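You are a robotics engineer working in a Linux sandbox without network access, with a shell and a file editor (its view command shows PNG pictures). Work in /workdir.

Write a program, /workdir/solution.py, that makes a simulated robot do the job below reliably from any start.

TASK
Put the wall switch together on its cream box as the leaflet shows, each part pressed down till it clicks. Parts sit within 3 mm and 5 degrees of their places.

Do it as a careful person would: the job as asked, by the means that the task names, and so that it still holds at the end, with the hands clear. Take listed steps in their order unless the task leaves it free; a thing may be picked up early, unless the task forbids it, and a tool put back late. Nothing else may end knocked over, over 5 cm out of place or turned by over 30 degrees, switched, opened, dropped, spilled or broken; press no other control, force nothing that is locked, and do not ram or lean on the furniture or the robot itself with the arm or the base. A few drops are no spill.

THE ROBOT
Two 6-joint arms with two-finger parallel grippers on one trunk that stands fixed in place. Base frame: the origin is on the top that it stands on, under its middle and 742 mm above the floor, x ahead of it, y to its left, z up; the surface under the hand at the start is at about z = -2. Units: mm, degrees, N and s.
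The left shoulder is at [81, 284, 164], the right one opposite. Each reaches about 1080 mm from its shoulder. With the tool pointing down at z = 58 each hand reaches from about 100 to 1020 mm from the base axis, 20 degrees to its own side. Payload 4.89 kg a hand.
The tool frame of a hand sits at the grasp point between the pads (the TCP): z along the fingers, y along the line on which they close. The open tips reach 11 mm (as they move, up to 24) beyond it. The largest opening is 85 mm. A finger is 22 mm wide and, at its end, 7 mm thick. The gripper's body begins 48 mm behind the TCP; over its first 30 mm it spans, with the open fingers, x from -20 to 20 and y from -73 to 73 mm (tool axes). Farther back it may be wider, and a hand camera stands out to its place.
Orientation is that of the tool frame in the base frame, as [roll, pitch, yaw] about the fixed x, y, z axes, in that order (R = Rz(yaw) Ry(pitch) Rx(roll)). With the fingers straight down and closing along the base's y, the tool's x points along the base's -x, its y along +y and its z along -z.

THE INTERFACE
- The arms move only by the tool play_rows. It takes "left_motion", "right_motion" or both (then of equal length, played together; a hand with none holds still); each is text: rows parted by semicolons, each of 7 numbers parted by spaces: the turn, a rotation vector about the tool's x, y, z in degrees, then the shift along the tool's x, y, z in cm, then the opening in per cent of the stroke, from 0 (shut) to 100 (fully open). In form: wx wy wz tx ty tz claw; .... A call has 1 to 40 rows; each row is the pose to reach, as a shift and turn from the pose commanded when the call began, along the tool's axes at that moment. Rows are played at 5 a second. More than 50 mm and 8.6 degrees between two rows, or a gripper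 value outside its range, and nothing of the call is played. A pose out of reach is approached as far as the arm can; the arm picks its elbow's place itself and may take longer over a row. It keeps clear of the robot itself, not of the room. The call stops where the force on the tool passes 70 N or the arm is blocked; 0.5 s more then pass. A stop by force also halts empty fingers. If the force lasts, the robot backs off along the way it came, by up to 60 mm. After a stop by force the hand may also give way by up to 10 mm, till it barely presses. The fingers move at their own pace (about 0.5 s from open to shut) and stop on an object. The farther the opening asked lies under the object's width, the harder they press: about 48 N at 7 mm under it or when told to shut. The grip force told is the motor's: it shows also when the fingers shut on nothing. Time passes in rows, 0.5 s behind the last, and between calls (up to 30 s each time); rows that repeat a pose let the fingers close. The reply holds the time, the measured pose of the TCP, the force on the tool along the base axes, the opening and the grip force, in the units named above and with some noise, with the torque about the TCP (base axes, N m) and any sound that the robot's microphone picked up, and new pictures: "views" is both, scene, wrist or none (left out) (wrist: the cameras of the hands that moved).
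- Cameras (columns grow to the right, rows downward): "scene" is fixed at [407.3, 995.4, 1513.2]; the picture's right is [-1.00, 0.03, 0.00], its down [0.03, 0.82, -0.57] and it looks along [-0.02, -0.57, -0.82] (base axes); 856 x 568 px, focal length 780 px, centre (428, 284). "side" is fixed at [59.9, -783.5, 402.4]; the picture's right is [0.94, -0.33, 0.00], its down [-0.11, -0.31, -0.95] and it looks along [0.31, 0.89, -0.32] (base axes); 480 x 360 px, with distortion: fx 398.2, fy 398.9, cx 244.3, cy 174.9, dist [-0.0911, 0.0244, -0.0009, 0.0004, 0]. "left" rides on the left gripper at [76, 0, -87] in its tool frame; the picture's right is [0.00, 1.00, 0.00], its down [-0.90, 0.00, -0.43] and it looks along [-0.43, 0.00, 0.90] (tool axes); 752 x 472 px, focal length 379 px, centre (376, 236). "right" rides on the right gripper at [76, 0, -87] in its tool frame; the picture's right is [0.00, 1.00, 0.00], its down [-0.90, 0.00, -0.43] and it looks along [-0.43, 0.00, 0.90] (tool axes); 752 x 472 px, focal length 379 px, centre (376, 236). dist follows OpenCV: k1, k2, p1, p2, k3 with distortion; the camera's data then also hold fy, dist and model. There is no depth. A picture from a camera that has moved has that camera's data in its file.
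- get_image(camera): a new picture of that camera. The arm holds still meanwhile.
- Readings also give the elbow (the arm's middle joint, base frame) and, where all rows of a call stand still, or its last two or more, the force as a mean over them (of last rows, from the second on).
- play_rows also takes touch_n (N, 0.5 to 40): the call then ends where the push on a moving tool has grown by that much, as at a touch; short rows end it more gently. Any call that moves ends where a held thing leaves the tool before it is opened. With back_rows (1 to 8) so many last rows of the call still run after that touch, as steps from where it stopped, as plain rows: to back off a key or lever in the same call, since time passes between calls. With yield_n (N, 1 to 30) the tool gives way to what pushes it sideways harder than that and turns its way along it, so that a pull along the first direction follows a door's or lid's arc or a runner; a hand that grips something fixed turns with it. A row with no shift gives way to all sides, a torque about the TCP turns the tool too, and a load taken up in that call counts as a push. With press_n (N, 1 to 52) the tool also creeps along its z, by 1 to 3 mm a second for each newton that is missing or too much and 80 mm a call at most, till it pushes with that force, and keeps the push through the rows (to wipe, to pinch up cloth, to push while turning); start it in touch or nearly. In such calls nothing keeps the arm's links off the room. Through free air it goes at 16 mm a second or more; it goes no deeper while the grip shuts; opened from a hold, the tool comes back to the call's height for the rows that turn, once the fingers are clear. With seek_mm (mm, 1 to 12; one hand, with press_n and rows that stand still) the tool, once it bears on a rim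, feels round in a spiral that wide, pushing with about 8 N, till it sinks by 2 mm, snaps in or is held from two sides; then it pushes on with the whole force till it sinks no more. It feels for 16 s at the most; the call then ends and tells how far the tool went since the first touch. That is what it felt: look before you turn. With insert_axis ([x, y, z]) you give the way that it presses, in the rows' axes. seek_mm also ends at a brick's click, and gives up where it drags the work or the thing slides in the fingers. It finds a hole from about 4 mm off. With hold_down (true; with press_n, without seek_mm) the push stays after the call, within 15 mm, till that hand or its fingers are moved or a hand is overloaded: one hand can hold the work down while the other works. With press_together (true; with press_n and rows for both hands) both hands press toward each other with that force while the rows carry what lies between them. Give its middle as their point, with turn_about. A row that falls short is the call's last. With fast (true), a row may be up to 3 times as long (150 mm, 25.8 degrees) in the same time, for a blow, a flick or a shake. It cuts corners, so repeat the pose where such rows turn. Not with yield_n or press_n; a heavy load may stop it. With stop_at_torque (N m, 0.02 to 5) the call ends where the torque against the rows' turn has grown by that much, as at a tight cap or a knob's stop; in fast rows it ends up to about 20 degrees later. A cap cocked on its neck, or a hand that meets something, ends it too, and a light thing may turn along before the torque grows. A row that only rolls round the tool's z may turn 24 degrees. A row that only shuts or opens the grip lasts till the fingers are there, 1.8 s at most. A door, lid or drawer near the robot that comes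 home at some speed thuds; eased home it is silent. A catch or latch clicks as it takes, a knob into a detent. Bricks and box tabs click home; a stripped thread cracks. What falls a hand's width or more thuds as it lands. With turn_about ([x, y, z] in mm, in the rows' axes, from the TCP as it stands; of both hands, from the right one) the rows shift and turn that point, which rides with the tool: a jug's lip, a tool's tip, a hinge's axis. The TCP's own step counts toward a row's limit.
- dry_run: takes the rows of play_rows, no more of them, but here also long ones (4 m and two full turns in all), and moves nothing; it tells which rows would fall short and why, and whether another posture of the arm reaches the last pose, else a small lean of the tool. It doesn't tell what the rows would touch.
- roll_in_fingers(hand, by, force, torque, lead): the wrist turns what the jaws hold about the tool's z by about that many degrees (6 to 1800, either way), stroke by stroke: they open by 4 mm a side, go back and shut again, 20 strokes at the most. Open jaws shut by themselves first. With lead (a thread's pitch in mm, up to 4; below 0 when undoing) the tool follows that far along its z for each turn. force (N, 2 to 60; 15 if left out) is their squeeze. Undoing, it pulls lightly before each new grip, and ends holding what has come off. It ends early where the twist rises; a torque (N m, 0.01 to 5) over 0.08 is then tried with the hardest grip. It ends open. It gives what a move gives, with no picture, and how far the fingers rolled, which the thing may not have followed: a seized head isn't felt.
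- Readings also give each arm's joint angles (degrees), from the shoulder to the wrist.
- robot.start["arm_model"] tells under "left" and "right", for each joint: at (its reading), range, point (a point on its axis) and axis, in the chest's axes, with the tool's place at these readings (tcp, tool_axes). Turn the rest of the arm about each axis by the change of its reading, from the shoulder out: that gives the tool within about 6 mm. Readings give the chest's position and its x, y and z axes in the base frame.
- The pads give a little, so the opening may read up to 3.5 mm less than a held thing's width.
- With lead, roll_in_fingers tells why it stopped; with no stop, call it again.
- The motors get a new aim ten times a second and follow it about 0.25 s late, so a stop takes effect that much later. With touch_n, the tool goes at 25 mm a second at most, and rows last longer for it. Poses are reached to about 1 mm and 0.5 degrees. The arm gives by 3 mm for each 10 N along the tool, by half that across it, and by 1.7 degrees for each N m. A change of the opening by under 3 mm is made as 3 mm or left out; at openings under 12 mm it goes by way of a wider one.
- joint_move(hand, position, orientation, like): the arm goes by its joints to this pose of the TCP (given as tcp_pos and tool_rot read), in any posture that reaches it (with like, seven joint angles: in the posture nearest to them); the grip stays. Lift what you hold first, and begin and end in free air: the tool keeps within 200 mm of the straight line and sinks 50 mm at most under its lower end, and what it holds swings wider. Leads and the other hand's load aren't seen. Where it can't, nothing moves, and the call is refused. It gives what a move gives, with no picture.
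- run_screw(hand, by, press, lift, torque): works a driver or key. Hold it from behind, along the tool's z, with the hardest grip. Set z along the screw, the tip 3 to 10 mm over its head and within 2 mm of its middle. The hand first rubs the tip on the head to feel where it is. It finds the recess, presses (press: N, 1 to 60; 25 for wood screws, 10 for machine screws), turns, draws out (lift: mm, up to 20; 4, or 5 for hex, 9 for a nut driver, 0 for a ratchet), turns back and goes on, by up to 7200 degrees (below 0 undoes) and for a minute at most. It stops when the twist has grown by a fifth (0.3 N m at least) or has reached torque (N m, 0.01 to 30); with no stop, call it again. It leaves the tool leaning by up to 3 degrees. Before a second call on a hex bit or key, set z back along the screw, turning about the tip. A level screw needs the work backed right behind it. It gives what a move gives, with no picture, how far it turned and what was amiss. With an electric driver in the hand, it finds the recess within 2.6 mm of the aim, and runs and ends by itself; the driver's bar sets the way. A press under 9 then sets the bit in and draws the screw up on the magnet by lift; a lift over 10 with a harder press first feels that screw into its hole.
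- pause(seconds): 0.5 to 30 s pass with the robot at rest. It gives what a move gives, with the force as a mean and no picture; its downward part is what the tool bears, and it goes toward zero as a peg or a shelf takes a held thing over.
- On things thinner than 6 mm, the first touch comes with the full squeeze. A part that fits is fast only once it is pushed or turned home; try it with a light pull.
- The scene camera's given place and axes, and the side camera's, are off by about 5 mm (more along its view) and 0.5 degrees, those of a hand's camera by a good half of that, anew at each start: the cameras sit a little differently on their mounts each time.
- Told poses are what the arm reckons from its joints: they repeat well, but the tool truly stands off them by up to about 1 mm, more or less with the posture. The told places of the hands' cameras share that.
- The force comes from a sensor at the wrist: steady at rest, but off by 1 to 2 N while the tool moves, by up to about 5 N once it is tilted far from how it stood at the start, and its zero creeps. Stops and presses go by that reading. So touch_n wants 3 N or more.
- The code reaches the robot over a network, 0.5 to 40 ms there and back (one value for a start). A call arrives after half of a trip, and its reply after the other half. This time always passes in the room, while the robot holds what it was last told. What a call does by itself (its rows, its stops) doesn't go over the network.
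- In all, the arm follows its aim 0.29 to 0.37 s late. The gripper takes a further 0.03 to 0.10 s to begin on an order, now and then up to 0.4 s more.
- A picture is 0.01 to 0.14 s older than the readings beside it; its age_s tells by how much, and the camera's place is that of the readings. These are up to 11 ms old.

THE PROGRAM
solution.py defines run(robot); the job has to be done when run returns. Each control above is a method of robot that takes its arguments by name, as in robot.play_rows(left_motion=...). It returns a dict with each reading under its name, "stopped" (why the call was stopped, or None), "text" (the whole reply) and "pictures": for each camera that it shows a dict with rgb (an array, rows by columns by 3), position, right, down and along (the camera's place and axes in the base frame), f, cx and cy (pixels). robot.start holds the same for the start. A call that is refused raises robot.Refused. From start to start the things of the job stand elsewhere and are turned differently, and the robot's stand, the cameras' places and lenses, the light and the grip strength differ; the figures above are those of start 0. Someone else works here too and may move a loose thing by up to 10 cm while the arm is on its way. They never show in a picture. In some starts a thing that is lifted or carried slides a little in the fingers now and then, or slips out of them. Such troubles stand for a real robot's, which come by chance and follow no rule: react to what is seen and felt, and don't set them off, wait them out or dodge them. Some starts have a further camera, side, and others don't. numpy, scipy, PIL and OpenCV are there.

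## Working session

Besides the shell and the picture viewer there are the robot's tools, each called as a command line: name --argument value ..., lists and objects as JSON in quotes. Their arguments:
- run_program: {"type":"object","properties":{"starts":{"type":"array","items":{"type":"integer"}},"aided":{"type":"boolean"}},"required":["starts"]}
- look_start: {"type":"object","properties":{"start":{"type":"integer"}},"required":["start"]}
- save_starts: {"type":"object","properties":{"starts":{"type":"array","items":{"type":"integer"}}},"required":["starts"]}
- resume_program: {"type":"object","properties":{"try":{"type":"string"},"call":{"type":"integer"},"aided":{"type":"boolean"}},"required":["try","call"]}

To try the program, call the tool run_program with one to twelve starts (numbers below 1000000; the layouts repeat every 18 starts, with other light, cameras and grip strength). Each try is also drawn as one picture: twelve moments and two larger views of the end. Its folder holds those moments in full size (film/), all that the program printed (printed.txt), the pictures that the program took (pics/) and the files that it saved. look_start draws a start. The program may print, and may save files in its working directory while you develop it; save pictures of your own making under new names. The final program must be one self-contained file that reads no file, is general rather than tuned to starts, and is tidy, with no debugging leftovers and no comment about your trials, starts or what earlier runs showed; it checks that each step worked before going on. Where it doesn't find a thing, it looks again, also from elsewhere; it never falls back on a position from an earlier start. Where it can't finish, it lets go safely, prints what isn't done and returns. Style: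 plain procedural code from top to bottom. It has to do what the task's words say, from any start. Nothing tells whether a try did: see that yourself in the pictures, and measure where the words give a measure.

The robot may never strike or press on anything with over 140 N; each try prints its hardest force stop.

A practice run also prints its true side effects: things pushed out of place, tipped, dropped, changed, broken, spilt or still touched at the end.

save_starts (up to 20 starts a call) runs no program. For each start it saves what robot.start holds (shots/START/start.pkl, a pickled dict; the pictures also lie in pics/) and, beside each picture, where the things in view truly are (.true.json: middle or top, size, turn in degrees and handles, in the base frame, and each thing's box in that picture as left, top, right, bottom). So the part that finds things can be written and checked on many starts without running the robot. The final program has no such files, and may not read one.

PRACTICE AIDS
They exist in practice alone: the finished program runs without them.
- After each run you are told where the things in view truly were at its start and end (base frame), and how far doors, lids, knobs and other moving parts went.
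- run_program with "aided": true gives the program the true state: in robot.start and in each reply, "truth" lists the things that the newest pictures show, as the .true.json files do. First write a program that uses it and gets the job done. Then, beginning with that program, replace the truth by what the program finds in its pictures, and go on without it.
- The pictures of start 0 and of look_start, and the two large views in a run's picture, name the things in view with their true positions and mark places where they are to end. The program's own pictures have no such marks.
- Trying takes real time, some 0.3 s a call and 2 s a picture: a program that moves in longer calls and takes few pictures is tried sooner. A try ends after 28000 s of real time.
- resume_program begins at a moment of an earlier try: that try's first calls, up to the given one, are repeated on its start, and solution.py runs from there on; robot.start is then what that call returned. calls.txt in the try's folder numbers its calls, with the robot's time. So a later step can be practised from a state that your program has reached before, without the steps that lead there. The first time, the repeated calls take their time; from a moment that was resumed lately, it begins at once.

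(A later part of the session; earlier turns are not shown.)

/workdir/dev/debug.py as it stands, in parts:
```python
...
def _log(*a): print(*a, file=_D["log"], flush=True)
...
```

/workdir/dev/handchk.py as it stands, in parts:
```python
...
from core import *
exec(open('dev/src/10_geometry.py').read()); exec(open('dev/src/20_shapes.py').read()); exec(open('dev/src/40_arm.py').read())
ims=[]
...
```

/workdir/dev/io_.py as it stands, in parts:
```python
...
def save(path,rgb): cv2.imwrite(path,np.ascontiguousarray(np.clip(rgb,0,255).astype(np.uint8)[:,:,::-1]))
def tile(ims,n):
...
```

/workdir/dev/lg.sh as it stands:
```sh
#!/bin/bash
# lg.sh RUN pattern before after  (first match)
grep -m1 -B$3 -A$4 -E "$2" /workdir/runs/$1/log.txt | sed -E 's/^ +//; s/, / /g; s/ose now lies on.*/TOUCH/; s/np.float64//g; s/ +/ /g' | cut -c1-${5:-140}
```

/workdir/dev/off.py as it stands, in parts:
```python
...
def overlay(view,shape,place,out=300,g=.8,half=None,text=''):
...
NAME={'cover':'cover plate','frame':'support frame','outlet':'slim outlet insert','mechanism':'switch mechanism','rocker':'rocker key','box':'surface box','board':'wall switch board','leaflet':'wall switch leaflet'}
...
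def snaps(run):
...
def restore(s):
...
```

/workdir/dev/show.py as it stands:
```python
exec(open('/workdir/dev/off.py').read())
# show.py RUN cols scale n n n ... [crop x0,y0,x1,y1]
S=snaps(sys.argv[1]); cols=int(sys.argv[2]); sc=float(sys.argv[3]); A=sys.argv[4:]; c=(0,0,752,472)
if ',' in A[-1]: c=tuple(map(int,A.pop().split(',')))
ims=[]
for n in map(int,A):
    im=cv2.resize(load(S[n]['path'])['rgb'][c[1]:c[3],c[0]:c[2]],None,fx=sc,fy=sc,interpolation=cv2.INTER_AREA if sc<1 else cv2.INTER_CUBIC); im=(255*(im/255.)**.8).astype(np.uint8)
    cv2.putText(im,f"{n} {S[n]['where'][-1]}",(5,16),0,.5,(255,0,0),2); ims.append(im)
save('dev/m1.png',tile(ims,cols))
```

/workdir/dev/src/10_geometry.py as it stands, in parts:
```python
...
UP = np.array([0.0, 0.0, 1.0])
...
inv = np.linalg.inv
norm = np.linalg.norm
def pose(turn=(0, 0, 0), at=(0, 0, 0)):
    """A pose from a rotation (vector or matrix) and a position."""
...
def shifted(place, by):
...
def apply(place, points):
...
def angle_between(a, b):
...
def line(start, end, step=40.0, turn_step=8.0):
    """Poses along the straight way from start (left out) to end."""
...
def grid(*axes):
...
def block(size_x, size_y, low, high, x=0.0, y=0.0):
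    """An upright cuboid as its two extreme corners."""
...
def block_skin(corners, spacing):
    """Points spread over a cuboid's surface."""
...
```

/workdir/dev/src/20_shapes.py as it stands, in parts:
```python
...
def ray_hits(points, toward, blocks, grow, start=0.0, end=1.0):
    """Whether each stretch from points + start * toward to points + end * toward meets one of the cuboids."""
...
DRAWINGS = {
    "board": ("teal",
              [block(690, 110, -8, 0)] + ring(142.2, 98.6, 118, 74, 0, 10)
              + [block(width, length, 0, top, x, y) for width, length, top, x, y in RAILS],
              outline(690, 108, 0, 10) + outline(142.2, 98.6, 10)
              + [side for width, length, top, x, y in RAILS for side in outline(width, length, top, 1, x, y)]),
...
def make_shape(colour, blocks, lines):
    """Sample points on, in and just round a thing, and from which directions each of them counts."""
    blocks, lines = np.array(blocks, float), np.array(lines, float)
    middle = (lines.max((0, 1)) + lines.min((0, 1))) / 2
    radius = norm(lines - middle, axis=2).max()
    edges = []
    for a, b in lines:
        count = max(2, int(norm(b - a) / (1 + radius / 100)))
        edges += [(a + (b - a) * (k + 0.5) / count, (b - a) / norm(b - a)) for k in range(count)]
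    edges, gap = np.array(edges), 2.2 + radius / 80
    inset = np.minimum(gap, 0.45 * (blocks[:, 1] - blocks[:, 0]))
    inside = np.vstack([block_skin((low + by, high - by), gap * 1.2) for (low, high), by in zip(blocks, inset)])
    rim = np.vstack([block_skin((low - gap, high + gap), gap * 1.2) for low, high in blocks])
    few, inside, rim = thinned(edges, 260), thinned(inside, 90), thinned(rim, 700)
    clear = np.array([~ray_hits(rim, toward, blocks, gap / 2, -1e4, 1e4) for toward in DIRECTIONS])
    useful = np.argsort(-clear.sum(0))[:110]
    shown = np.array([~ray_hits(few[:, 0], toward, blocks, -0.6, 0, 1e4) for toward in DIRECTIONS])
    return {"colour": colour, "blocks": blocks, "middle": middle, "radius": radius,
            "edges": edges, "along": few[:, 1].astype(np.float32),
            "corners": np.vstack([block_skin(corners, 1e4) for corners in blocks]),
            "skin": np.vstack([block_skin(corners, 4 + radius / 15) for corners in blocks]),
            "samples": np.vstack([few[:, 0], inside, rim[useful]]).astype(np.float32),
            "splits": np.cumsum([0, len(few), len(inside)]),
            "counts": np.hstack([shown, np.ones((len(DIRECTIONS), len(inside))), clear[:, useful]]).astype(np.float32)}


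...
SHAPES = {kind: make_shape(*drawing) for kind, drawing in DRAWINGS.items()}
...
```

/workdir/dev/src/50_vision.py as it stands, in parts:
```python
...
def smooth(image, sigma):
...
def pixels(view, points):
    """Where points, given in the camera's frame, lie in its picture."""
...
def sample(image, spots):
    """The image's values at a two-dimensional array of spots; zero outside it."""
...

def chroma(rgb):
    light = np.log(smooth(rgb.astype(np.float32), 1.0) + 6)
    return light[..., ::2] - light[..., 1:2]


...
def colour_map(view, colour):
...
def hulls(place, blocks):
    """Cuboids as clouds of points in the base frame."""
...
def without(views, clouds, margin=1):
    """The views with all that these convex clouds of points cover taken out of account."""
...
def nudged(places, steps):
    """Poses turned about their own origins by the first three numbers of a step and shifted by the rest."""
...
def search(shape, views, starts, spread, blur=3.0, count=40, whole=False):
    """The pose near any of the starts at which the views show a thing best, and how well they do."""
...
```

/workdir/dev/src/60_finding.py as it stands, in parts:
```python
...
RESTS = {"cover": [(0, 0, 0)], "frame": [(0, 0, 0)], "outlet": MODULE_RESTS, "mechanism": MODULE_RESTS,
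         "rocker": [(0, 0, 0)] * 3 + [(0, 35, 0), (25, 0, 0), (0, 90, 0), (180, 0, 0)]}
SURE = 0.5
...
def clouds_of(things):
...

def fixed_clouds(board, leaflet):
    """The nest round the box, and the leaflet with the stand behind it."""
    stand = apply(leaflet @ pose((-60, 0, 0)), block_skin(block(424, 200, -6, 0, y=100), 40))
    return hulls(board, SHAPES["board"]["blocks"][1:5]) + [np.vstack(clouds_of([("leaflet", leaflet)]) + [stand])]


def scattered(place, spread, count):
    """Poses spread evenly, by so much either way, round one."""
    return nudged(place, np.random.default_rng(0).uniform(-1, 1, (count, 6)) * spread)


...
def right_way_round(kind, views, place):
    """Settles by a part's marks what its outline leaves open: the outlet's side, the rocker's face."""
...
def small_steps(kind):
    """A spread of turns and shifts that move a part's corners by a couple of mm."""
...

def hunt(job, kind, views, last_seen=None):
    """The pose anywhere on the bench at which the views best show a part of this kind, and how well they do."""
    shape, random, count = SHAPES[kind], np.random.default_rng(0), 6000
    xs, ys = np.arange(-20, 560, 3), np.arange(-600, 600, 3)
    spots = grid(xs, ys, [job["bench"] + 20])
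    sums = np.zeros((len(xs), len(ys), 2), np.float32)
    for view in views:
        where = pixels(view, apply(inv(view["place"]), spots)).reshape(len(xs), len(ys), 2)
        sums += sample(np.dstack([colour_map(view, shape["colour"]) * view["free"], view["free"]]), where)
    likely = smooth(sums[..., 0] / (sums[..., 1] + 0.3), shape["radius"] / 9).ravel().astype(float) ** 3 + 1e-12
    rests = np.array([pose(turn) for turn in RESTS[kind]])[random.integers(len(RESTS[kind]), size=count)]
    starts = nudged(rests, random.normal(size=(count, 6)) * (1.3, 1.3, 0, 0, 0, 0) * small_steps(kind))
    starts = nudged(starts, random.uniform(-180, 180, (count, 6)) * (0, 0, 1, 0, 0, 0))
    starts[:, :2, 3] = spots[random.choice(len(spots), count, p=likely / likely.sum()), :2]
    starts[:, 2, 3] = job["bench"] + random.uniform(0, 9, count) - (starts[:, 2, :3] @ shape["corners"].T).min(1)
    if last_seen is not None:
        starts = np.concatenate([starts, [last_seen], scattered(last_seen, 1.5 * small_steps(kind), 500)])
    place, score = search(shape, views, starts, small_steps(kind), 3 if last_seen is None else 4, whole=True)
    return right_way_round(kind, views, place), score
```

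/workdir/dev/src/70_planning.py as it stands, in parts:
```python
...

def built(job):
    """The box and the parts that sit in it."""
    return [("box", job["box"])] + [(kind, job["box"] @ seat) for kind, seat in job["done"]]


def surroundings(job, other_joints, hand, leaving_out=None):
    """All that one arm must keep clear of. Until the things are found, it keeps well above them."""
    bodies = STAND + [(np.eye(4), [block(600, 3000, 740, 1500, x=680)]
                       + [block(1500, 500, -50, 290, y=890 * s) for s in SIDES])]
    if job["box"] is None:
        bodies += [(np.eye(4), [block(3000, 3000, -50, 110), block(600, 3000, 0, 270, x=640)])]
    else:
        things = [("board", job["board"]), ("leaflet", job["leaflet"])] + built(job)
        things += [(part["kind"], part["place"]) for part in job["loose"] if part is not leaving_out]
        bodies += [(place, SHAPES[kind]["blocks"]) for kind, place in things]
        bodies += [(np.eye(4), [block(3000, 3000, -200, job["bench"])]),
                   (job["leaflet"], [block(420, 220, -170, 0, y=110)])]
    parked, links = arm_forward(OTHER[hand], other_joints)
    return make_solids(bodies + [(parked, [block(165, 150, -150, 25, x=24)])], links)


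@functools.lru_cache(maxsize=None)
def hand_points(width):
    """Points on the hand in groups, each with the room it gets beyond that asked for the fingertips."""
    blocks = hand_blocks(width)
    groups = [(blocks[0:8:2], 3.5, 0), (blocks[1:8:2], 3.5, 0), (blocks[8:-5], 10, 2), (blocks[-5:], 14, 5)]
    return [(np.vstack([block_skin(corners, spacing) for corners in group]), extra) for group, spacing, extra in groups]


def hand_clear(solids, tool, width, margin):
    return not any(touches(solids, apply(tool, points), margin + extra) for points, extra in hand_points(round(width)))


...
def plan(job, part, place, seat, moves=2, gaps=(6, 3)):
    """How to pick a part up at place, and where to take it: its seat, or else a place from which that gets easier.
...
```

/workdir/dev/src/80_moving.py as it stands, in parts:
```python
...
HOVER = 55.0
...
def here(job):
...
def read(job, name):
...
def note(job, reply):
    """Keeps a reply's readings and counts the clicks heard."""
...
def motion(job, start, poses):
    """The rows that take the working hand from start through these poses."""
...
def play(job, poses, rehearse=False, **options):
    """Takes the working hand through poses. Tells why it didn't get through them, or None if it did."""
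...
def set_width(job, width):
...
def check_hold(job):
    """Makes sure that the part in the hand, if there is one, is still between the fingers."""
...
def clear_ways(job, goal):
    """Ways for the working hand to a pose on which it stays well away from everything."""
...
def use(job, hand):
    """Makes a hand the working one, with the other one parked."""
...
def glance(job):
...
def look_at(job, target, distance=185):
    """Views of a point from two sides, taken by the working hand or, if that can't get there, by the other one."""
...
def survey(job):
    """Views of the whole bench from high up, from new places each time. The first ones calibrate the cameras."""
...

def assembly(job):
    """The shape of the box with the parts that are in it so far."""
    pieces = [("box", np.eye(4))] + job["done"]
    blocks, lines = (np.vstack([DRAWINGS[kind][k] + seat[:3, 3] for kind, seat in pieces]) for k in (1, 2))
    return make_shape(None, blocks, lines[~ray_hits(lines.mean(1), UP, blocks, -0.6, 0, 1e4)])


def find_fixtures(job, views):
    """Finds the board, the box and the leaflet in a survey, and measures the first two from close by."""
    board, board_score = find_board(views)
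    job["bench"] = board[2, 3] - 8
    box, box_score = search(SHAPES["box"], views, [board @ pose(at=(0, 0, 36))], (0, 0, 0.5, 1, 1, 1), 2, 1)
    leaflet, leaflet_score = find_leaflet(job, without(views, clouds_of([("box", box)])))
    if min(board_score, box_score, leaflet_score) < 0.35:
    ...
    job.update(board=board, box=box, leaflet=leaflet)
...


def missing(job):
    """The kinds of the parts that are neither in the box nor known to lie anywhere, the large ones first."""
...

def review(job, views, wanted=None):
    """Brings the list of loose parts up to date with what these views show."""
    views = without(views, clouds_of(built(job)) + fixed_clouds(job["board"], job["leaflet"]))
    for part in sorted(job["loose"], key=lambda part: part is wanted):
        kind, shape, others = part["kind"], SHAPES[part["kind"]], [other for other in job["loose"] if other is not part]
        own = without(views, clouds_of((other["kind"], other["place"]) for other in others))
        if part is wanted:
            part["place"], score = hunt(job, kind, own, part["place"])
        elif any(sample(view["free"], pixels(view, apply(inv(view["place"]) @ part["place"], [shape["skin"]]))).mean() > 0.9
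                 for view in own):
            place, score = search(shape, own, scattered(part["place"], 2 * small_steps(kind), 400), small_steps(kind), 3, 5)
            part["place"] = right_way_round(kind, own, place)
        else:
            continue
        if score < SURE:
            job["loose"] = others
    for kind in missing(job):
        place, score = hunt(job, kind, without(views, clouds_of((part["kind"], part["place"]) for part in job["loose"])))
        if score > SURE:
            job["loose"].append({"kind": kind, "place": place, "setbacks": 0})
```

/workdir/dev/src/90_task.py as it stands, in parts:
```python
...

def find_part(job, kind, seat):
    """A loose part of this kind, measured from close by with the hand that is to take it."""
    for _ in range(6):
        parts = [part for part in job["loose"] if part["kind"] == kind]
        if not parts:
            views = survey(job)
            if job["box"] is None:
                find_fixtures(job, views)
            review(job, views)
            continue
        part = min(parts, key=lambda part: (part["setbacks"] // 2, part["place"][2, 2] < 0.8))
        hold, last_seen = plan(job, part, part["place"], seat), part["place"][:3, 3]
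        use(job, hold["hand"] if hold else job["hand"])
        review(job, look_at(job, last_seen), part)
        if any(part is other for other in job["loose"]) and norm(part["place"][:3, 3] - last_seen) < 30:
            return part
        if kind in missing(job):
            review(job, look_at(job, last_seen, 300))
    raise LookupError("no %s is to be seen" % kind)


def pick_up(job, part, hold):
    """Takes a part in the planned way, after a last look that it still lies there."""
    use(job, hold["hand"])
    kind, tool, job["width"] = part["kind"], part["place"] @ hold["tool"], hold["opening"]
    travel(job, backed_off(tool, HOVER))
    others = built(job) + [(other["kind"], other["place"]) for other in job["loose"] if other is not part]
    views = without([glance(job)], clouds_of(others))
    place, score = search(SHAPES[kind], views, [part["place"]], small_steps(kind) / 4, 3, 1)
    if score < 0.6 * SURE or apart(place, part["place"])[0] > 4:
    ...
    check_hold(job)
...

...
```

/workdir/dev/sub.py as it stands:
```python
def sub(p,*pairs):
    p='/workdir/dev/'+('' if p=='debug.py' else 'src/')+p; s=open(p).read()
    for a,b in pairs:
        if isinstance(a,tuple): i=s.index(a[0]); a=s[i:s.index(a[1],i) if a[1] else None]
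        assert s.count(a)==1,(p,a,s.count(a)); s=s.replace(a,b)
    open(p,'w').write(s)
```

run_program --starts '[21,34,23,24,26,28,29,30,31,32]' --aided true

```text
start 21: the program ran to its end; ended at 520 s after 351 calls; force stops 0; side effects: none; picture: runs/017_start21/film.png
truly, at the start (base frame, mm): support frame middle [247.0, 349.0, 9.0], turned -100.0 degrees; switch mechanism middle [310.0, 338.0, 12.0], turned 58.0 degrees; switch mechanism middle [308.0, 276.0, 9.0], turned -10.0 degrees; slim outlet insert middle [238.0, -62.0, 12.0], turned -28.0 degrees; rocker key middle [188.0, 215.0, 8.0], turned 27.0 degrees; rocker key middle [276.0, 191.0, 8.0], turned -68.0 degrees; cover plate middle [146.0, -254.0, 10.0], turned 169.0 degrees; wall switch leaflet middle [439.0, -36.0, 126.0], turned -98.0 degrees; surface box middle [209.0, 68.0, 19.0], turned -100.0 degrees; wall switch board middle [209.0, 68.0, 2.0], turned -100.0 degrees
truly, at the end (base frame, mm): support frame middle [210.0, 68.0, 32.0], turned -99.0 degrees; switch mechanism middle [206.0, 44.0, 31.0], turned -99.0 degrees; switch mechanism middle [214.0, 92.0, 31.0], turned 81.0 degrees; slim outlet insert middle [210.0, 68.0, 35.0], turned -99.0 degrees; rocker key middle [206.0, 44.0, 49.0], turned -99.0 degrees; rocker key middle [214.0, 92.0, 49.0], turned -100.0 degrees; cover plate middle [210.0, 68.0, 44.0], turned -100.0 degrees; surface box middle [210.0, 68.0, 19.0], turned -100.0 degrees; wall switch board middle [209.0, 69.0, 2.0], turned -100.0 degrees; wall switch leaflet middle [439.0, -36.0, 126.0], turned -98.0 degrees
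The frame clicked into place.
The mechanism clicked into place.
The mechanism clicked into place.
The outlet clicked into place.
The rocker clicked into place.
The rocker clicked into place.
The cover clicked into place.
VERDICT 7/7 in place, clicks 7
clock 520 real 666 cpu 63 calls 287 pics 55

start 34: the program ran to its end; ended at 597 s after 390 calls; force stops 0; side effects: none; picture: runs/017_start34/film.png
truly, at the start (base frame, mm): support frame middle [122.0, 220.0, 13.0], turned 114.0 degrees; switch mechanism middle [178.0, 123.0, 16.0], turned 15.0 degrees; switch mechanism middle [40.0, 211.0, 14.0], turned -167.0 degrees; slim outlet insert middle [208.0, 43.0, 14.0], turned 13.0 degrees; rocker key middle [94.0, 51.0, 11.0], turned 13.0 degrees; rocker key middle [219.0, -454.0, 8.0], turned 3.0 degrees; cover plate middle [317.0, -416.0, 11.0], turned -24.0 degrees; wall switch leaflet middle [407.0, 3.0, 129.0], turned -90.0 degrees
truly, at the end (base frame, mm): support frame middle [178.0, -98.0, 36.0], turned 103.0 degrees; switch mechanism middle [183.0, -122.0, 35.0], turned 104.0 degrees; switch mechanism middle [172.0, -75.0, 35.0], turned 104.0 degrees; slim outlet insert middle [178.0, -98.0, 39.0], turned -77.0 degrees; rocker key middle [172.0, -75.0, 53.0], turned -77.0 degrees; rocker key middle [184.0, -122.0, 54.0], turned 103.0 degrees; cover plate middle [178.0, -98.0, 48.0], turned 103.0 degrees; surface box middle [178.0, -98.0, 23.0], turned -77.0 degrees; wall switch board middle [177.0, -99.0, 6.0], turned -77.0 degrees; wall switch leaflet middle [407.0, 3.0, 129.0], turned -90.0 degrees
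The frame clicked into place.
The mechanism clicked into place.
The mechanism clicked into place.
The outlet clicked into place.
The rocker clicked into place.
The rocker clicked into place.
The cover clicked into place.
VERDICT 7/7 in place, clicks 7
clock 597 real 746 cpu 83 calls 317 pics 61

start 23: the program ran to its end; ended at 496 s after 334 calls; force stops 0; side effects: none; picture: runs/017_start23/film.png
truly, at the start (base frame, mm): support frame middle [230.0, 364.0, 7.0], turned -175.0 degrees; switch mechanism middle [169.0, 131.0, 12.0], turned 18.0 degrees; switch mechanism middle [287.0, 151.0, 8.0], turned 0.0 degrees; slim outlet insert middle [185.0, 273.0, 12.0], turned 59.0 degrees; rocker key middle [284.0, -194.0, -1.0], turned -178.0 degrees; rocker key middle [261.0, -119.0, 7.0], turned 123.0 degrees; cover plate middle [264.0, -289.0, 7.0], turned -164.0 degrees; wall switch leaflet middle [463.0, 36.0, 125.0], turned -91.0 degrees
truly, at the end (base frame, mm): support frame middle [216.0, 29.0, 32.0], turned 90.0 degrees; switch mechanism middle [216.0, 53.0, 31.0], turned -90.0 degrees; switch mechanism middle [216.0, 5.0, 31.0], turned 90.0 degrees; slim outlet insert middle [216.0, 29.0, 34.0], turned -90.0 degrees; rocker key middle [216.0, 5.0, 49.0], turned -90.0 degrees; rocker key middle [216.0, 53.0, 49.0], turned 90.0 degrees; cover plate middle [216.0, 29.0, 43.0], turned -90.0 degrees; surface box middle [216.0, 29.0, 19.0], turned -90.0 degrees; wall switch board middle [216.0, 29.0, 2.0], turned -90.0 degrees; wall switch leaflet middle [463.0, 36.0, 125.0], turned -91.0 degrees
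The frame clicked into place.
The mechanism clicked into place.
The mechanism clicked into place.
The outlet clicked into place.
The rocker clicked into place.
The rocker clicked into place.
The cover clicked into place.
VERDICT 7/7 in place, clicks 7
clock 496 real 628 cpu 60 calls 273 pics 52

start 24: the program ran to its end; ended at 476 s after 326 calls; force stops 0; side effects: none; picture: runs/017_start24/film.png
truly, at the start (base frame, mm): support frame middle [270.0, 323.0, 13.0], turned 60.0 degrees; switch mechanism middle [308.0, 212.0, 14.0], turned 1.0 degrees; switch mechanism middle [174.0, 241.0, 14.0], turned -179.0 degrees; slim outlet insert middle [313.0, 58.0, 13.0], turned 1.0 degrees; rocker key middle [238.0, -173.0, 12.0], turned 67.0 degrees; rocker key middle [317.0, -163.0, 4.0], turned 0.0 degrees; cover plate middle [297.0, -351.0, 13.0], turned 40.0 degrees; wall switch leaflet middle [476.0, 9.0, 130.0], turned -89.0 degrees; surface box middle [245.0, -31.0, 24.0], turned -89.0 degrees; wall switch board middle [245.0, -31.0, 7.0], turned -89.0 degrees
truly, at the end (base frame, mm): support frame middle [246.0, -30.0, 37.0], turned -88.0 degrees; switch mechanism middle [245.0, -6.0, 36.0], turned 92.0 degrees; switch mechanism middle [247.0, -54.0, 36.0], turned 92.0 degrees; slim outlet insert middle [246.0, -30.0, 40.0], turned -88.0 degrees; rocker key middle [245.0, -6.0, 54.0], turned 92.0 degrees; rocker key middle [247.0, -54.0, 54.0], turned -88.0 degrees; cover plate middle [246.0, -30.0, 49.0], turned 92.0 degrees; surface box middle [246.0, -30.0, 24.0], turned -88.0 degrees; wall switch board middle [245.0, -30.0, 7.0], turned -89.0 degrees; wall switch leaflet middle [476.0, 9.0, 130.0], turned -89.0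 degrees
The frame clicked into place.
The mechanism clicked into place.
The mechanism clicked into place.
The outlet clicked into place.
The rocker clicked into place.
The rocker clicked into place.
The cover clicked into place.
VERDICT 7/7 in place, clicks 7
clock 476 real 631 cpu 59 calls 270 pics 52

start 26: the program ran to its end; ended at 504 s after 343 calls; force stops 0; side effects: none; picture: runs/017_start26/film.png
truly, at the start (base frame, mm): support frame middle [136.0, 149.0, 13.0], turned -77.0 degrees; switch mechanism middle [208.0, 202.0, 12.0], turned 13.0 degrees; switch mechanism middle [166.0, -34.0, 16.0], turned -159.0 degrees; slim outlet insert middle [238.0, 53.0, 13.0], turned 13.0 degrees; rocker key middle [262.0, -206.0, 11.0], turned 83.0 degrees; rocker key middle [229.0, -294.0, 11.0], turned -77.0 degrees; cover plate middle [257.0, -373.0, 15.0], turned 24.0 degrees; wall switch leaflet middle [425.0, -55.0, 129.0], turned -73.0 degrees; red tape gun middle [271.0, -830.0, 26.0], turned 23.0 degrees; surface box middle [209.0, -125.0, 23.0], turned -77.0 degrees; wall switch board middle [209.0, -125.0, 6.0], turned -77.0 degrees; brown carton left top flap middle [356.0, -1009.0, 5.0], turned to 0.0 degrees (shut 90.0, open 0.0); brown carton left wall middle [276.0, -1027.0, 5.0], turned to 2.0 degrees (shut 90.0, open 0.0)
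truly, at the end (base frame, mm): support frame middle [210.0, -126.0, 36.0], turned -77.0 degrees; switch mechanism middle [216.0, -149.0, 35.0], turned 103.0 degrees; switch mechanism middle [205.0, -102.0, 35.0], turned -77.0 degrees; slim outlet insert middle [210.0, -126.0, 38.0], turned -77.0 degrees; rocker key middle [216.0, -149.0, 52.0], turned 103.0 degrees; rocker key middle [205.0, -102.0, 53.0], turned -77.0 degrees; cover plate middle [210.0, -126.0, 48.0], turned 103.0 degrees; surface box middle [210.0, -126.0, 23.0], turned -77.0 degrees; wall switch board middle [209.0, -125.0, 6.0], turned -77.0 degrees; wall switch leaflet middle [425.0, -55.0, 129.0], turned -73.0 degrees
truly, parts that move: brown carton left top flap turns from 90 (shut) to 0 (open) degrees: 0 at the start, 0 to 0 on the way, 0 at the end; brown carton left wall turns from 90 (shut) to 0 (open) degrees: 2 at the start, 2 to 2 on the way, 2 at the end
The frame clicked into place.
The mechanism clicked into place.
The mechanism clicked into place.
The outlet clicked into place.
The rocker clicked into place.
The rocker clicked into place.
The cover clicked into place.
VERDICT 7/7 in place, clicks 7
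clock 504 real 650 cpu 61 calls 280 pics 54

start 28: the program ran to its end; ended at 573 s after 413 calls; force stops 0; side effects: none; picture: runs/017_start28/film.png
truly, at the start (base frame, mm): support frame middle [253.0, 219.0, 8.0], turned 79.0 degrees; switch mechanism middle [335.0, 252.0, 9.0], turned -14.0 degrees; switch mechanism middle [293.0, 122.0, 11.0], turned 27.0 degrees; slim outlet insert middle [208.0, 149.0, 11.0], turned 83.0 degrees; rocker key middle [166.0, -94.0, 7.0], turned -104.0 degrees; rocker key middle [234.0, -169.0, 3.0], turned -129.0 degrees; cover plate middle [140.0, -271.0, 10.0], turned -6.0 degrees; wall switch leaflet middle [454.0, 31.0, 125.0], turned -103.0 degrees
truly, at the end (base frame, mm): support frame middle [211.0, 12.0, 31.0], turned 76.0 degrees; switch mechanism middle [217.0, 35.0, 31.0], turned -104.0 degrees; switch mechanism middle [205.0, -11.0, 31.0], turned 76.0 degrees; slim outlet insert middle [211.0, 12.0, 34.0], turned -104.0 degrees; rocker key middle [205.0, -11.0, 48.0], turned -104.0 degrees; rocker key middle [217.0, 35.0, 48.0], turned -104.0 degrees; cover plate middle [211.0, 12.0, 43.0], turned -104.0 degrees; surface box middle [211.0, 12.0, 18.0], turned -104.0 degrees; wall switch board middle [211.0, 13.0, 1.0], turned -104.0 degrees; wall switch leaflet middle [454.0, 31.0, 125.0], turned -103.0 degrees
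The frame clicked into place.
Trying again: the mechanism is not in the fingers
The mechanism clicked into place.
The mechanism clicked into place.
The outlet clicked into place.
The rocker clicked into place.
The rocker clicked into place.
Trying again: the left hand can't reach [ 142. -270.   23.]
Trying again: the left hand can't reach [ 142. -270.   23.]
The cover clicked into place.
VERDICT 7/7 in place, clicks 7
clock 573 real 746 cpu 75 calls 335 pics 69

start 29: the program ran to its end; ended at 208 s after 192 calls; force stops 0; side effects: none; picture: runs/017_start29/film.png
truly, at the start (base frame, mm): support frame middle [268.0, 291.0, 11.0], turned 139.0 degrees; switch mechanism middle [273.0, 93.0, 14.0], turned -25.0 degrees; switch mechanism middle [203.0, 137.0, 19.0], turned -96.0 degrees; slim outlet insert middle [288.0, 149.0, 11.0], turned -4.0 degrees; rocker key middle [247.0, -145.0, 9.0], turned -20.0 degrees; rocker key middle [167.0, -147.0, 9.0], turned -170.0 degrees; cover plate middle [247.0, -353.0, 9.0], turned -18.0 degrees; wall switch leaflet middle [452.0, -42.0, 127.0], turned -90.0 degrees
truly, at the end (base frame, mm): support frame middle [224.0, -16.0, 44.0], turned 72.0 degrees; switch mechanism middle [273.0, 93.0, 14.0], turned -25.0 degrees; switch mechanism middle [203.0, 137.0, 19.0], turned -96.0 degrees; slim outlet insert middle [288.0, 149.0, 11.0], turned -4.0 degrees; rocker key middle [247.0, -145.0, 9.0], turned -20.0 degrees; rocker key middle [167.0, -147.0, 9.0], turned -170.0 degrees; cover plate middle [247.0, -353.0, 9.0], turned -18.0 degrees; surface box middle [211.0, -11.0, 21.0], turned -94.0 degrees; wall switch board middle [211.0, -11.0, 4.0], turned -94.0 degrees; wall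 switch leaflet middle [452.0, -42.0, 127.0], turned -90.0 degrees
Trying again: the frame is not in the fingers
Giving up: no frame is to be seen. Not put in: frame, mechanism, mechanism, outlet, rocker, rocker, cover.
VERDICT 0/7 in place, clicks 0
clock 208 real 254 cpu 53 calls 127 pics 55

start 30: the program ran to its end; ended at 520 s after 348 calls; force stops 0; side effects: none; picture: runs/017_start30/film.png
truly, at the start (base frame, mm): support frame middle [258.0, 268.0, 14.0], turned -79.0 degrees; switch mechanism middle [301.0, 154.0, 15.0], turned -15.0 degrees; switch mechanism middle [289.0, -183.0, 13.0], turned -3.0 degrees; slim outlet insert middle [210.0, 118.0, 17.0], turned -82.0 degrees; rocker key middle [203.0, -161.0, 12.0], turned -93.0 degrees; rocker key middle [200.0, -216.0, 12.0], turned -93.0 degrees; cover plate middle [234.0, -380.0, 14.0], turned 142.0 degrees; wall switch leaflet middle [459.0, -100.0, 130.0], turned -87.0 degrees
truly, at the end (base frame, mm): support frame middle [227.0, -47.0, 37.0], turned -93.0 degrees; switch mechanism middle [228.0, -23.0, 36.0], turned -93.0 degrees; switch mechanism middle [225.0, -71.0, 36.0], turned -93.0 degrees; slim outlet insert middle [227.0, -47.0, 39.0], turned -93.0 degrees; rocker key middle [228.0, -23.0, 53.0], turned -93.0 degrees; rocker key middle [226.0, -71.0, 54.0], turned -93.0 degrees; cover plate middle [227.0, -47.0, 48.0], turned -93.0 degrees; surface box middle [227.0, -47.0, 24.0], turned -93.0 degrees; wall switch board middle [227.0, -47.0, 7.0], turned -93.0 degrees; wall switch leaflet middle [459.0, -100.0, 130.0], turned -87.0 degrees
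The frame clicked into place.
The mechanism clicked into place.
The mechanism clicked into place.
The outlet clicked into place.
The rocker clicked into place.
The rocker clicked into place.
The cover clicked into place.
VERDICT 7/7 in place, clicks 7
clock 520 real 674 cpu 59 calls 288 pics 52

start 31: the program ran to its end; ended at 487 s after 344 calls; force stops 0; side effects: none; picture: runs/017_start31/film.png
truly, at the start (base frame, mm): support frame middle [350.0, 267.0, 13.0], turned -32.0 degrees; switch mechanism middle [317.0, 91.0, 14.0], turned -12.0 degrees; switch mechanism middle [223.0, 193.0, 16.0], turned -130.0 degrees; slim outlet insert middle [226.0, 109.0, 16.0], turned -145.0 degrees; rocker key middle [248.0, -146.0, 11.0], turned -171.0 degrees; rocker key middle [181.0, -156.0, 11.0], turned -102.0 degrees; cover plate middle [226.0, -334.0, 11.0], turned 167.0 degrees; wall switch leaflet middle [471.0, -90.0, 129.0], turned -96.0 degrees
truly, at the end (base frame, mm): support frame middle [236.0, 5.0, 36.0], turned -102.0 degrees; switch mechanism middle [231.0, -19.0, 35.0], turned -102.0 degrees; switch mechanism middle [241.0, 28.0, 35.0], turned -102.0 degrees; slim outlet insert middle [236.0, 5.0, 38.0], turned -102.0 degrees; rocker key middle [231.0, -19.0, 53.0], turned 78.0 degrees; rocker key middle [241.0, 28.0, 52.0], turned -102.0 degrees; cover plate middle [236.0, 5.0, 48.0], turned 78.0 degrees; surface box middle [236.0, 5.0, 23.0], turned -102.0 degrees; wall switch board middle [235.0, 6.0, 6.0], turned -102.0 degrees; wall switch leaflet middle [471.0, -90.0, 129.0], turned -96.0 degrees
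The frame clicked into place.
The mechanism clicked into place.
The mechanism clicked into place.
The outlet clicked into place.
The rocker clicked into place.
The rocker clicked into place.
The cover clicked into place.
VERDICT 7/7 in place, clicks 7
clock 487 real 652 cpu 60 calls 285 pics 54

start 32: the program ran to its end; ended at 444 s after 325 calls; force stops 0; side effects: none; picture: runs/017_start32/film.png
truly, at the start (base frame, mm): support frame middle [241.0, 279.0, 6.0], turned 148.0 degrees; switch mechanism middle [271.0, 185.0, 9.0], turned 28.0 degrees; switch mechanism middle [282.0, -90.0, 7.0], turned 17.0 degrees; slim outlet insert middle [222.0, 116.0, 9.0], turned -62.0 degrees; rocker key middle [263.0, -183.0, 5.0], turned 124.0 degrees; rocker key middle [197.0, -167.0, 5.0], turned -91.0 degrees; cover plate middle [225.0, -320.0, 9.0], turned -75.0 degrees; wall switch leaflet middle [446.0, 11.0, 123.0], turned -86.0 degrees
truly, at the end (base frame, mm): support frame middle [220.0, 2.0, 29.0], turned 89.0 degrees; switch mechanism middle [219.0, -22.0, 28.0], turned 89.0 degrees; switch mechanism middle [220.0, 26.0, 28.0], turned -91.0 degrees; slim outlet insert middle [220.0, 2.0, 32.0], turned -91.0 degrees; rocker key middle [220.0, 26.0, 46.0], turned 89.0 degrees; rocker key middle [219.0, -22.0, 46.0], turned -92.0 degrees; cover plate middle [220.0, 2.0, 41.0], turned -90.0 degrees; surface box middle [220.0, 2.0, 16.0], turned -91.0 degrees; wall switch board middle [219.0, 3.0, -1.0], turned -91.0 degrees; wall switch leaflet middle [446.0, 11.0, 123.0], turned -86.0 degrees
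The frame clicked into place.
The mechanism clicked into place.
The mechanism clicked into place.
The outlet clicked into place.
The rocker clicked into place.
The rocker clicked into place.
The cover clicked into place.
VERDICT 7/7 in place, clicks 7
clock 444 real 594 cpu 60 calls 269 pics 52
```

```bash
cd /workdir && cp -r dev/src dev/src_v1; dev/lg.sh 017_start29 'FAIL' 12 8 170; echo; dev/lg.sh 017_start28 'FAIL' 9 12 170; python3 dev/show.py 017_start29 2 0.7 8 9 10 11
```

```text
46.7 look_at/travel r [288.6 264.8 84.1] [157.6 -11.6 -162.8] [-0.1 0.9 -0.4] 85.2 0.0 
PIC 7
search ['review'] outlet 0.65 [288.3 148. 11.3] y-8.2 t89.4 err [ 0.3 -1. 0.3] tilt 88 (0.1s)
search ['review'] frame 0.73 [268. 290.7 10.2] y138.8 t0.0 err [ 0. -0.3 -0.8] tilt 0 (1.0s)
PLAN frame [268. 290.7 10.2] y138.8 t0.0 ('right' 25.4 37 0 22 '[ 0. 0. 22.4]' 'final') (0.0s)
50.1 pick_up/travel r [268.0 290.1 87.4] [179.9 -0.1 -130.9] [0.4 0.1 0.1] 37.2 0.1 
PIC 8
search ['pick_up'] frame 0.67 [268.2 290.7 10.2] y138.7 t0.3 err [ 0.2 -0.3 -0.8] tilt 0 (0.1s)
53.4 pick_up/feel_to r [268.0 290.4 32.7] [179.9 -0.1 -131.4] [0.2 0.2 0.1] 37.2 0.1 
55.1 pick_up/set_width r [268.0 290.3 32.9] [179.9 0.0 -131.4] [0.3 0.5 0.4] 25.2 47.3 
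57.0 pick_up r [268.3 290.7 87.4] [179.9 0.0 -130.9] [0.3 0.3 -0.4] 25.2 46.9 
59.6 line_up/travel r [210.3 -10.6 110.1] [-180.0 0.5 176.3] [-0.1 0.3 0.0] 17.3 0.0 ng left the tool; the commanded pose is now the measured one
FAIL put_in RuntimeError('the frame is not in the fingers')
62.1 get_clear/feel_to r [210.2 -10.3 150.0] [-179.9 0.5 176.4] [-0.2 0.2 -0.2] 17.3 0.0 
PLAN frame [210.5 -10.6 9.3] y86.3 t0.5 ('right' 25.4 37 0 22 '[ 0. 0. 22.4]' 'final') (0.0s)
63.5 look_at/travel r [206.4 -10.7 89.5] [179.9 -0.2 179.9] [-0.2 0.4 0.4] 85.2 0.0 
PIC 9
65.8 look_at/travel r [237.2 8.7 82.7] [-157.8 -11.6 147.6] [-1.0 0.0 0.0] 85.2 0.1 
PIC 10
search ['review'] outlet 0.60 [288.6 149.8 9.7] y-10.7 t90.1 err [ 0.6 0.8 -1.3] tilt 88 (0.1s)
search ['review'] mechanism 0.61 [272. 92.8 15.1] y118.2 t89.7 err [-1. -0.2 1.1] tilt 90 (0.2s)

PIC 15
search ['review'] mechanism 0.63 [293.1 122.4 11.6] y55.8 t92.1 err [0.1 0.4 0.6] tilt 90 (0.1s)
search ['review'] mechanism 0.72 [300.9 270.6 11.6] y19.9 t88.9 err [0.9 0.6 0.6] tilt 90 (0.7s)
PLAN mechanism [300.9 270.6 11.6] y19.9 t88.9 ('left' 45.0 57 39 13 '[-12.6 0. 16.6]' '[270. 315. 15.7] y120.0 t0.0') (0.4s)
121.9 pick_up/travel l [316.5 269.9 80.0] [179.8 -39.1 179.3] [1.5 1.8 -0.3] 57.3 0.0 
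PIC 16
search ['pick_up'] mechanism 0.55 [301.1 269.7 10.9] y-52.2 t86.8 err [ 1.1 -0.3 -0.1] tilt 90 (0.1s)
125.3 pick_up/feel_to l [317.9 270.4 24.1] [179.5 -38.7 179.6] [0.2 2.3 0.6] 57.3 0.0 
126.9 pick_up/set_width l [318.6 270.4 25.4] [179.7 -38.6 -180.0] [1.7 1.1 4.1] 36.3 0.6 
FAIL pick_up RuntimeError('the mechanism is not in the fingers')
129.9 get_clear/feel_to l [317.5 270.5 78.8] [179.5 -38.7 -179.9] [1.2 1.6 0.1] 36.3 0.2 
PLAN mechanism [302.3 270.5 6.7] y9.3 t88.6 ('left' 45.0 57 39 21 '[-18.2 0. 16.1]' '[255. 240. 15.7] y40.0 t0.0') (0.5s)
132.3 look_at/travel l [315.5 273.4 86.4] [179.7 -12.2 -165.2] [0.7 0.6 -1.0] 85.1 0.0 
PIC 17
134.4 look_at/travel l [344.0 270.5 75.0] [156.7 -24.3 -129.7] [0.6 1.4 0.2] 85.1 0.1 
PIC 18
search ['review'] mechanism 0.62 [293.2 122.2 11.2] y51.8 t92.2 err [0.2 0.2 0.2] tilt 90 (0.2s)
search ['review'] mechanism 0.56 [232.3 204.5 11.4] y0.9 t88.9 err [ 0.3 -0.5 0.4] tilt 90 (0.9s)
PLAN mechanism [232.3 204.5 11.4] y0.9 t88.9 ('left' 45.0 57 39 13 '[-12.6 0. 16.6]' '[240. 240. 15.7] y40.0 t0.0') (0.4s)
138.2 look_at/travel l [244.5 209.2 90.4] [179.9 -11.9 -165.1] [1.2 1.2 0.1] 85.1 0.0 
PIC 19
140.3 look_at/travel l [274.3 204.6 79.6] [156.6 -24.3 -129.9] [0.6 1.4 -0.2] 85.1 0.1 
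```

View /workdir/dev/m1.png

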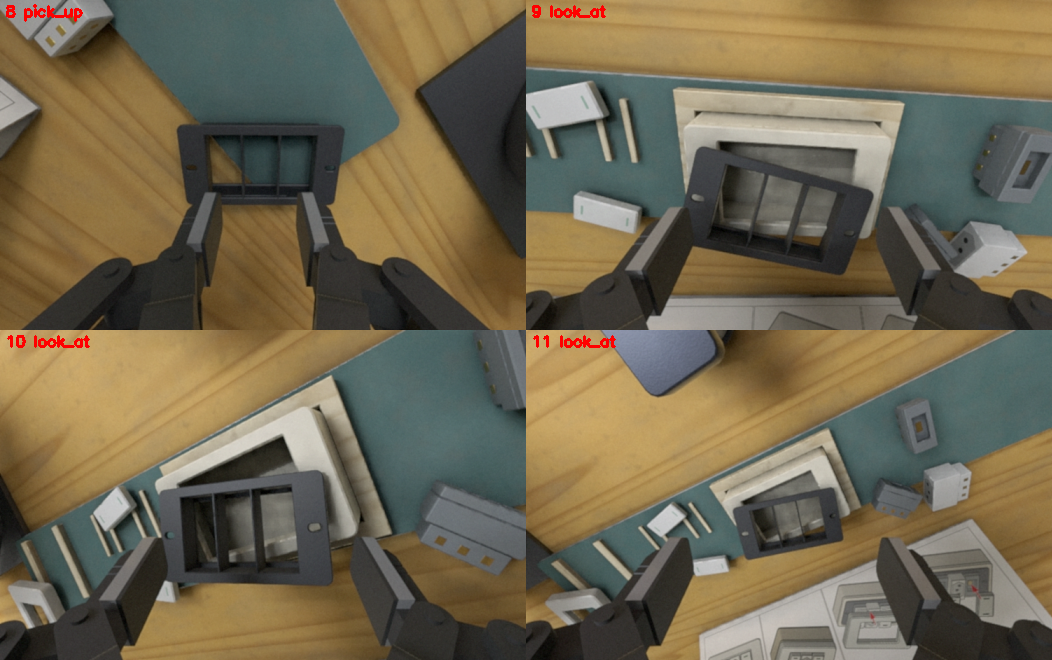

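```bash
cd /workdir && python3 - <<'EOF'
exec(open('dev/sub.py').read())
sub('70_planning.py',(("def built(","def surroundings"),""))
sub('80_moving.py',(("def assembly(","def find_fixtures"),""),
 (("def review(",None),'''def review(job, views, wanted=None):
    """Brings the list of loose parts up to date with what these views show."""
    for part in sorted(job["loose"], key=lambda part: part is wanted):
        kind, shape, own = part["kind"], SHAPES[part["kind"]], off_box(job, singled_out(job, views, part))
        if part is wanted:
            part["place"], score = locate(job, kind, singled_out(job, views, part), part["place"])
        elif any(share_seen(view, apply(part["place"], shape["skin"])) > 0.9 for view in own):
            starts = scattered(part["place"], 2 * small_steps(kind), 400)
            place, score = search(shape, own, starts, small_steps(kind), 3, 5)
            part["place"] = right_way_round(kind, own, place)
        else:
            continue
        if score < SURE:
            job["loose"] = [other for other in job["loose"] if other is not part]
    for kind in missing(job):
        place, score = locate(job, kind, singled_out(job, views))
        if score > SURE:
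            job["loose"].append({"kind": kind, "place": place, "setbacks": 0})
'''))
sub('20_shapes.py',('''"blocks": blocks, "middle"''','''"blocks": blocks, "lines": lines, "middle"'''))
sub('50_vision.py',("def chroma(",'''def share_seen(view, points):
    """What share of these points, given in the base frame, a view has in plain sight."""
    return sample(view["free"], pixels(view, apply(inv(view["place"]), [points]))).mean()


def chroma('''))
sub('60_finding.py',(("def fixed_clouds","def scattered"),'''def built(job):
    """The box and the parts that sit in it."""
    return [("box", job["box"])] + [(kind, job["box"] @ seat) for kind, seat in job["done"]]


def assembly(job):
    """The shape of the box with the parts that are in it so far."""
    pieces = [("box", pose())] + job["done"]
    blocks, lines = (np.vstack([DRAWINGS[kind][k] + seat[:3, 3] for kind, seat in pieces]) for k in (1, 2))
    return make_shape(None, blocks, lines[~ray_hits(lines.mean(1), UP, blocks, -0.6, 0, 1e4)])


def singled_out(job, views, part=None):
    """The views without the leaflet, its stand, the edges of the assembly and all known loose parts but one."""
    stand = apply(job["leaflet"] @ pose((-60, 0, 0)), block_skin(block(424, 200, -6, 0, y=100), 40))
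    clouds = clouds_of((other["kind"], other["place"]) for other in job["loose"] if other is not part)
    clouds += [np.vstack(clouds_of([("leaflet", job["leaflet"])]) + [stand])]
    clouds += [np.linspace(*apply(job["box"], ends), 3) for ends in assembly(job)["lines"] if ends[:, 2].min() > -1]
    return without(views, clouds)


def off_box(job, views):
    """The views without the box, its nest and what is built into it."""
    return without(views, clouds_of(built(job)) + hulls(job["board"], SHAPES["board"]["blocks"][1:5]))


def beside_box(job, points):
    """How far outside the outline of the box these points lie."""
    return (np.abs(apply(inv(job["box"]), points)[..., :2]) - (58, 36)).max(-1)


'''),
 (("def hunt(",None),'''def likely_spots(shape, views, xs, ys, z, count):
    """Spots drawn from a level grid, mostly where the views show a thing's colour."""
    spots, sums = grid(xs, ys, [z]), np.zeros((len(xs), len(ys), 2), np.float32)
    for view in views:
        where = pixels(view, apply(inv(view["place"]), spots)).reshape(len(xs), len(ys), 2)
        sums += sample(np.dstack([colour_map(view, shape["colour"]) * view["free"], view["free"]]), where)
    odds = smooth(sums[..., 0] / (sums[..., 1] + 0.3), shape["radius"] / 9).ravel().astype(float) ** 3 + 1e-12
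    return spots[np.random.default_rng(0).choice(len(spots), count, p=odds / odds.sum())]


def hunt(kind, views, spots, tilt, last_seen):
    """The pose, resting on any of the spots, at which the views best show a part, and how well they do."""
    shape, random, count = SHAPES[kind], np.random.default_rng(1), len(spots)
    rests = np.array([pose(turn) for turn in RESTS[kind]])[random.integers(len(RESTS[kind]), size=count)]
    starts = nudged(rests, random.normal(size=(count, 6)) * (tilt, tilt, 0, 0, 0, 0) * small_steps(kind))
    starts = nudged(starts, random.uniform(-180, 180, (count, 6)) * (0, 0, 1, 0, 0, 0))
    starts[:, :3, 3] = spots - np.outer((starts[:, 2, :3] @ shape["corners"].T).min(1), UP)
    if last_seen is not None:
        starts = np.concatenate([starts, [last_seen], scattered(last_seen, 1.5 * small_steps(kind), 500)])
    place, score = search(shape, views, starts, small_steps(kind), 3 if last_seen is None else 4, count // 150, True)
    return right_way_round(kind, views, place), score


def locate(job, kind, views, last_seen=None):
    """The best match for a part on the bench or, failing that, on the box or leaning against it."""
    shape, (x, y, z), random = SHAPES[kind], job["box"][:3, 3], np.random.default_rng(2)
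    bare = off_box(job, views)
    spots = likely_spots(shape, bare, np.arange(-70, 560, 3), np.arange(-600, 600, 3), job["bench"] + 20, 6000)
    spots[:, 2] = job["bench"] + random.uniform(0, 9, len(spots))
    place, score = hunt(kind, bare, spots, 1.3, last_seen)
    if score > SURE and beside_box(job, place[:3, 3]) > shape["radius"] + 10:
        return place, score
    spots = likely_spots(shape, views, np.arange(x - 90, x + 90, 3), np.arange(y - 110, y + 110, 3), z, 24000)
    over = beside_box(job, spots) < random.uniform(-15, 15, len(spots))
    spots[:, 2] += np.where(over, random.uniform(-15, 18, len(spots)), random.uniform(-44, -20, len(spots)))
    other_place, other_score = hunt(kind, views, spots, 3.5, last_seen)
    return (other_place, other_score) if other_score > score else (place, score)
'''))
sub('90_task.py',(("    others = built(job) +","    place, score = search(SHAPES[kind], views, [part"),'''    views = singled_out(job, [glance(job)], part)
'''),
 (("def find_part(","def pick_up"),'''def find_part(job, kind, seat):
    """A loose part of this kind, measured from close by with the hand that is to take it."""
    for _ in range(8):
        parts = [part for part in job["loose"] if part["kind"] == kind]
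        if not parts:
            views = survey(job)
            if job["box"] is None:
                find_fixtures(job, views)
            review(job, views)
            if kind in missing(job):
                review(job, look_at(job, job["box"][:3, 3]))
            continue
        part = min(parts, key=lambda part: (beside_box(job, part["place"][:3, 3]) > 15, part["setbacks"] // 2,
                                            part["place"][2, 2] < 0.8))
        hold, last_seen = plan(job, part, part["place"], seat), part["place"][:3, 3]
        use(job, hold["hand"] if hold else job["hand"])
        review(job, look_at(job, last_seen), part)
        if any(part is other for other in job["loose"]) and norm(part["place"][:3, 3] - last_seen) < 30:
            return part
        if kind in missing(job):
            review(job, look_at(job, last_seen, 300))
    raise LookupError("no %s is to be seen" % kind)


'''))
EOF
cat >> dev/inject.py <<'EOF'

# ======== dev-only: lets each part fall near the box
_R = {}
_line_up = line_up
def line_up(job, seat):
    R = _R.setdefault("r", np.random.default_rng(int(abs(job["robot"].start["left_tcp_pos"][0]) * 10 + job["bench"] * 1000 + 50000)))
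    n = _R[len(job["done"])] = _R.get(len(job["done"]), 0) + 1
    if n <= 1:
        goal = shifted(job["box"] @ seat @ job["held"]["tool"], HOVER * UP)
        way = next(clear_ways(job, goal)); rows = [here(job)]
        for p in way: rows += line(rows[-1], p, 46, 8.3)
        k = max(1, len(rows) - 8)
        if k > 1: play(job, rows[1:k])
        C = here(job); rows = rows[k:] + [goal] * 2; m = max(1, len(rows) - 2 - R.integers(0, 4)); key = job["hand"] + "_motion"
        a = motion(job, C, np.array(rows[:m]))[key]; w = job["width"]; job["width"] = w + 18; b = motion(job, C, np.array(rows[m:]))[key]
        note(job, job["robot"].play_rows(**{key: a + "; " + b})); _log("DROP", job["held"]["part"]["kind"], len(rows) - m)
        set_width(job, w); check_hold(job)
    return _line_up(job, seat)
EOF
cat > dev/t_loc.py <<'EOF'
exec(open('/workdir/dev/off.py').read())
np.set_printoptions(precision=1)
# t_loc.py RUN:kind:n,n ...   locate offline
ims=[]
for a in sys.argv[1:]:
    run,kind,ns=a.split(':'); S=snaps(run); J=[restore(S[int(n)]) for n in ns.split(',')]; job=J[-1][0]; V=[v for _,v in J]
    P=[p for p in job['loose'] if p['kind']==kind]; part=min(P,key=lambda p:norm(p['place'][:3,3]-here(job)[:3,3])) if P and kind not in missing(job) else None
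    t=time.process_time(); own=singled_out(job,V,part); p,sc=locate(job,kind,own,part and part['place'])
    L=[o for j,_ in J for o in j['reading'].get('truth',[]) if o['name']==NAME[kind]]
    print(a,'%.2f'%sc,p[:3,3],round(angle_between(p[:3,2],UP)),{(*o['centre'],o['tilt']) for o in L},'%.1fs'%(time.process_time()-t))
    ims+=[overlay(v,SHAPES[kind],p,260,half=80 if kind not in('frame','cover') else None,text='%s %.2f'%(a[4:],sc)) for v in own]
save('dev/m1.png',tile(ims,min(6,len(ims))))
EOF
python3 dev/t_loc.py 017_start29:frame:9,10 017_start29:frame:11,12; dev/build.sh dev/debug.py dev/inject.py
```

```text
017_start29:frame:9,10 0.63 [224.5 -16.3  44. ] 13 {(224.0, -16.0, 44.0, 13)} 6.6s
017_start29:frame:11,12 0.69 [224.8 -16.   43.2] 14 {(224.0, -16.0, 44.0, 13)} 6.7s
1514 solution.py
```

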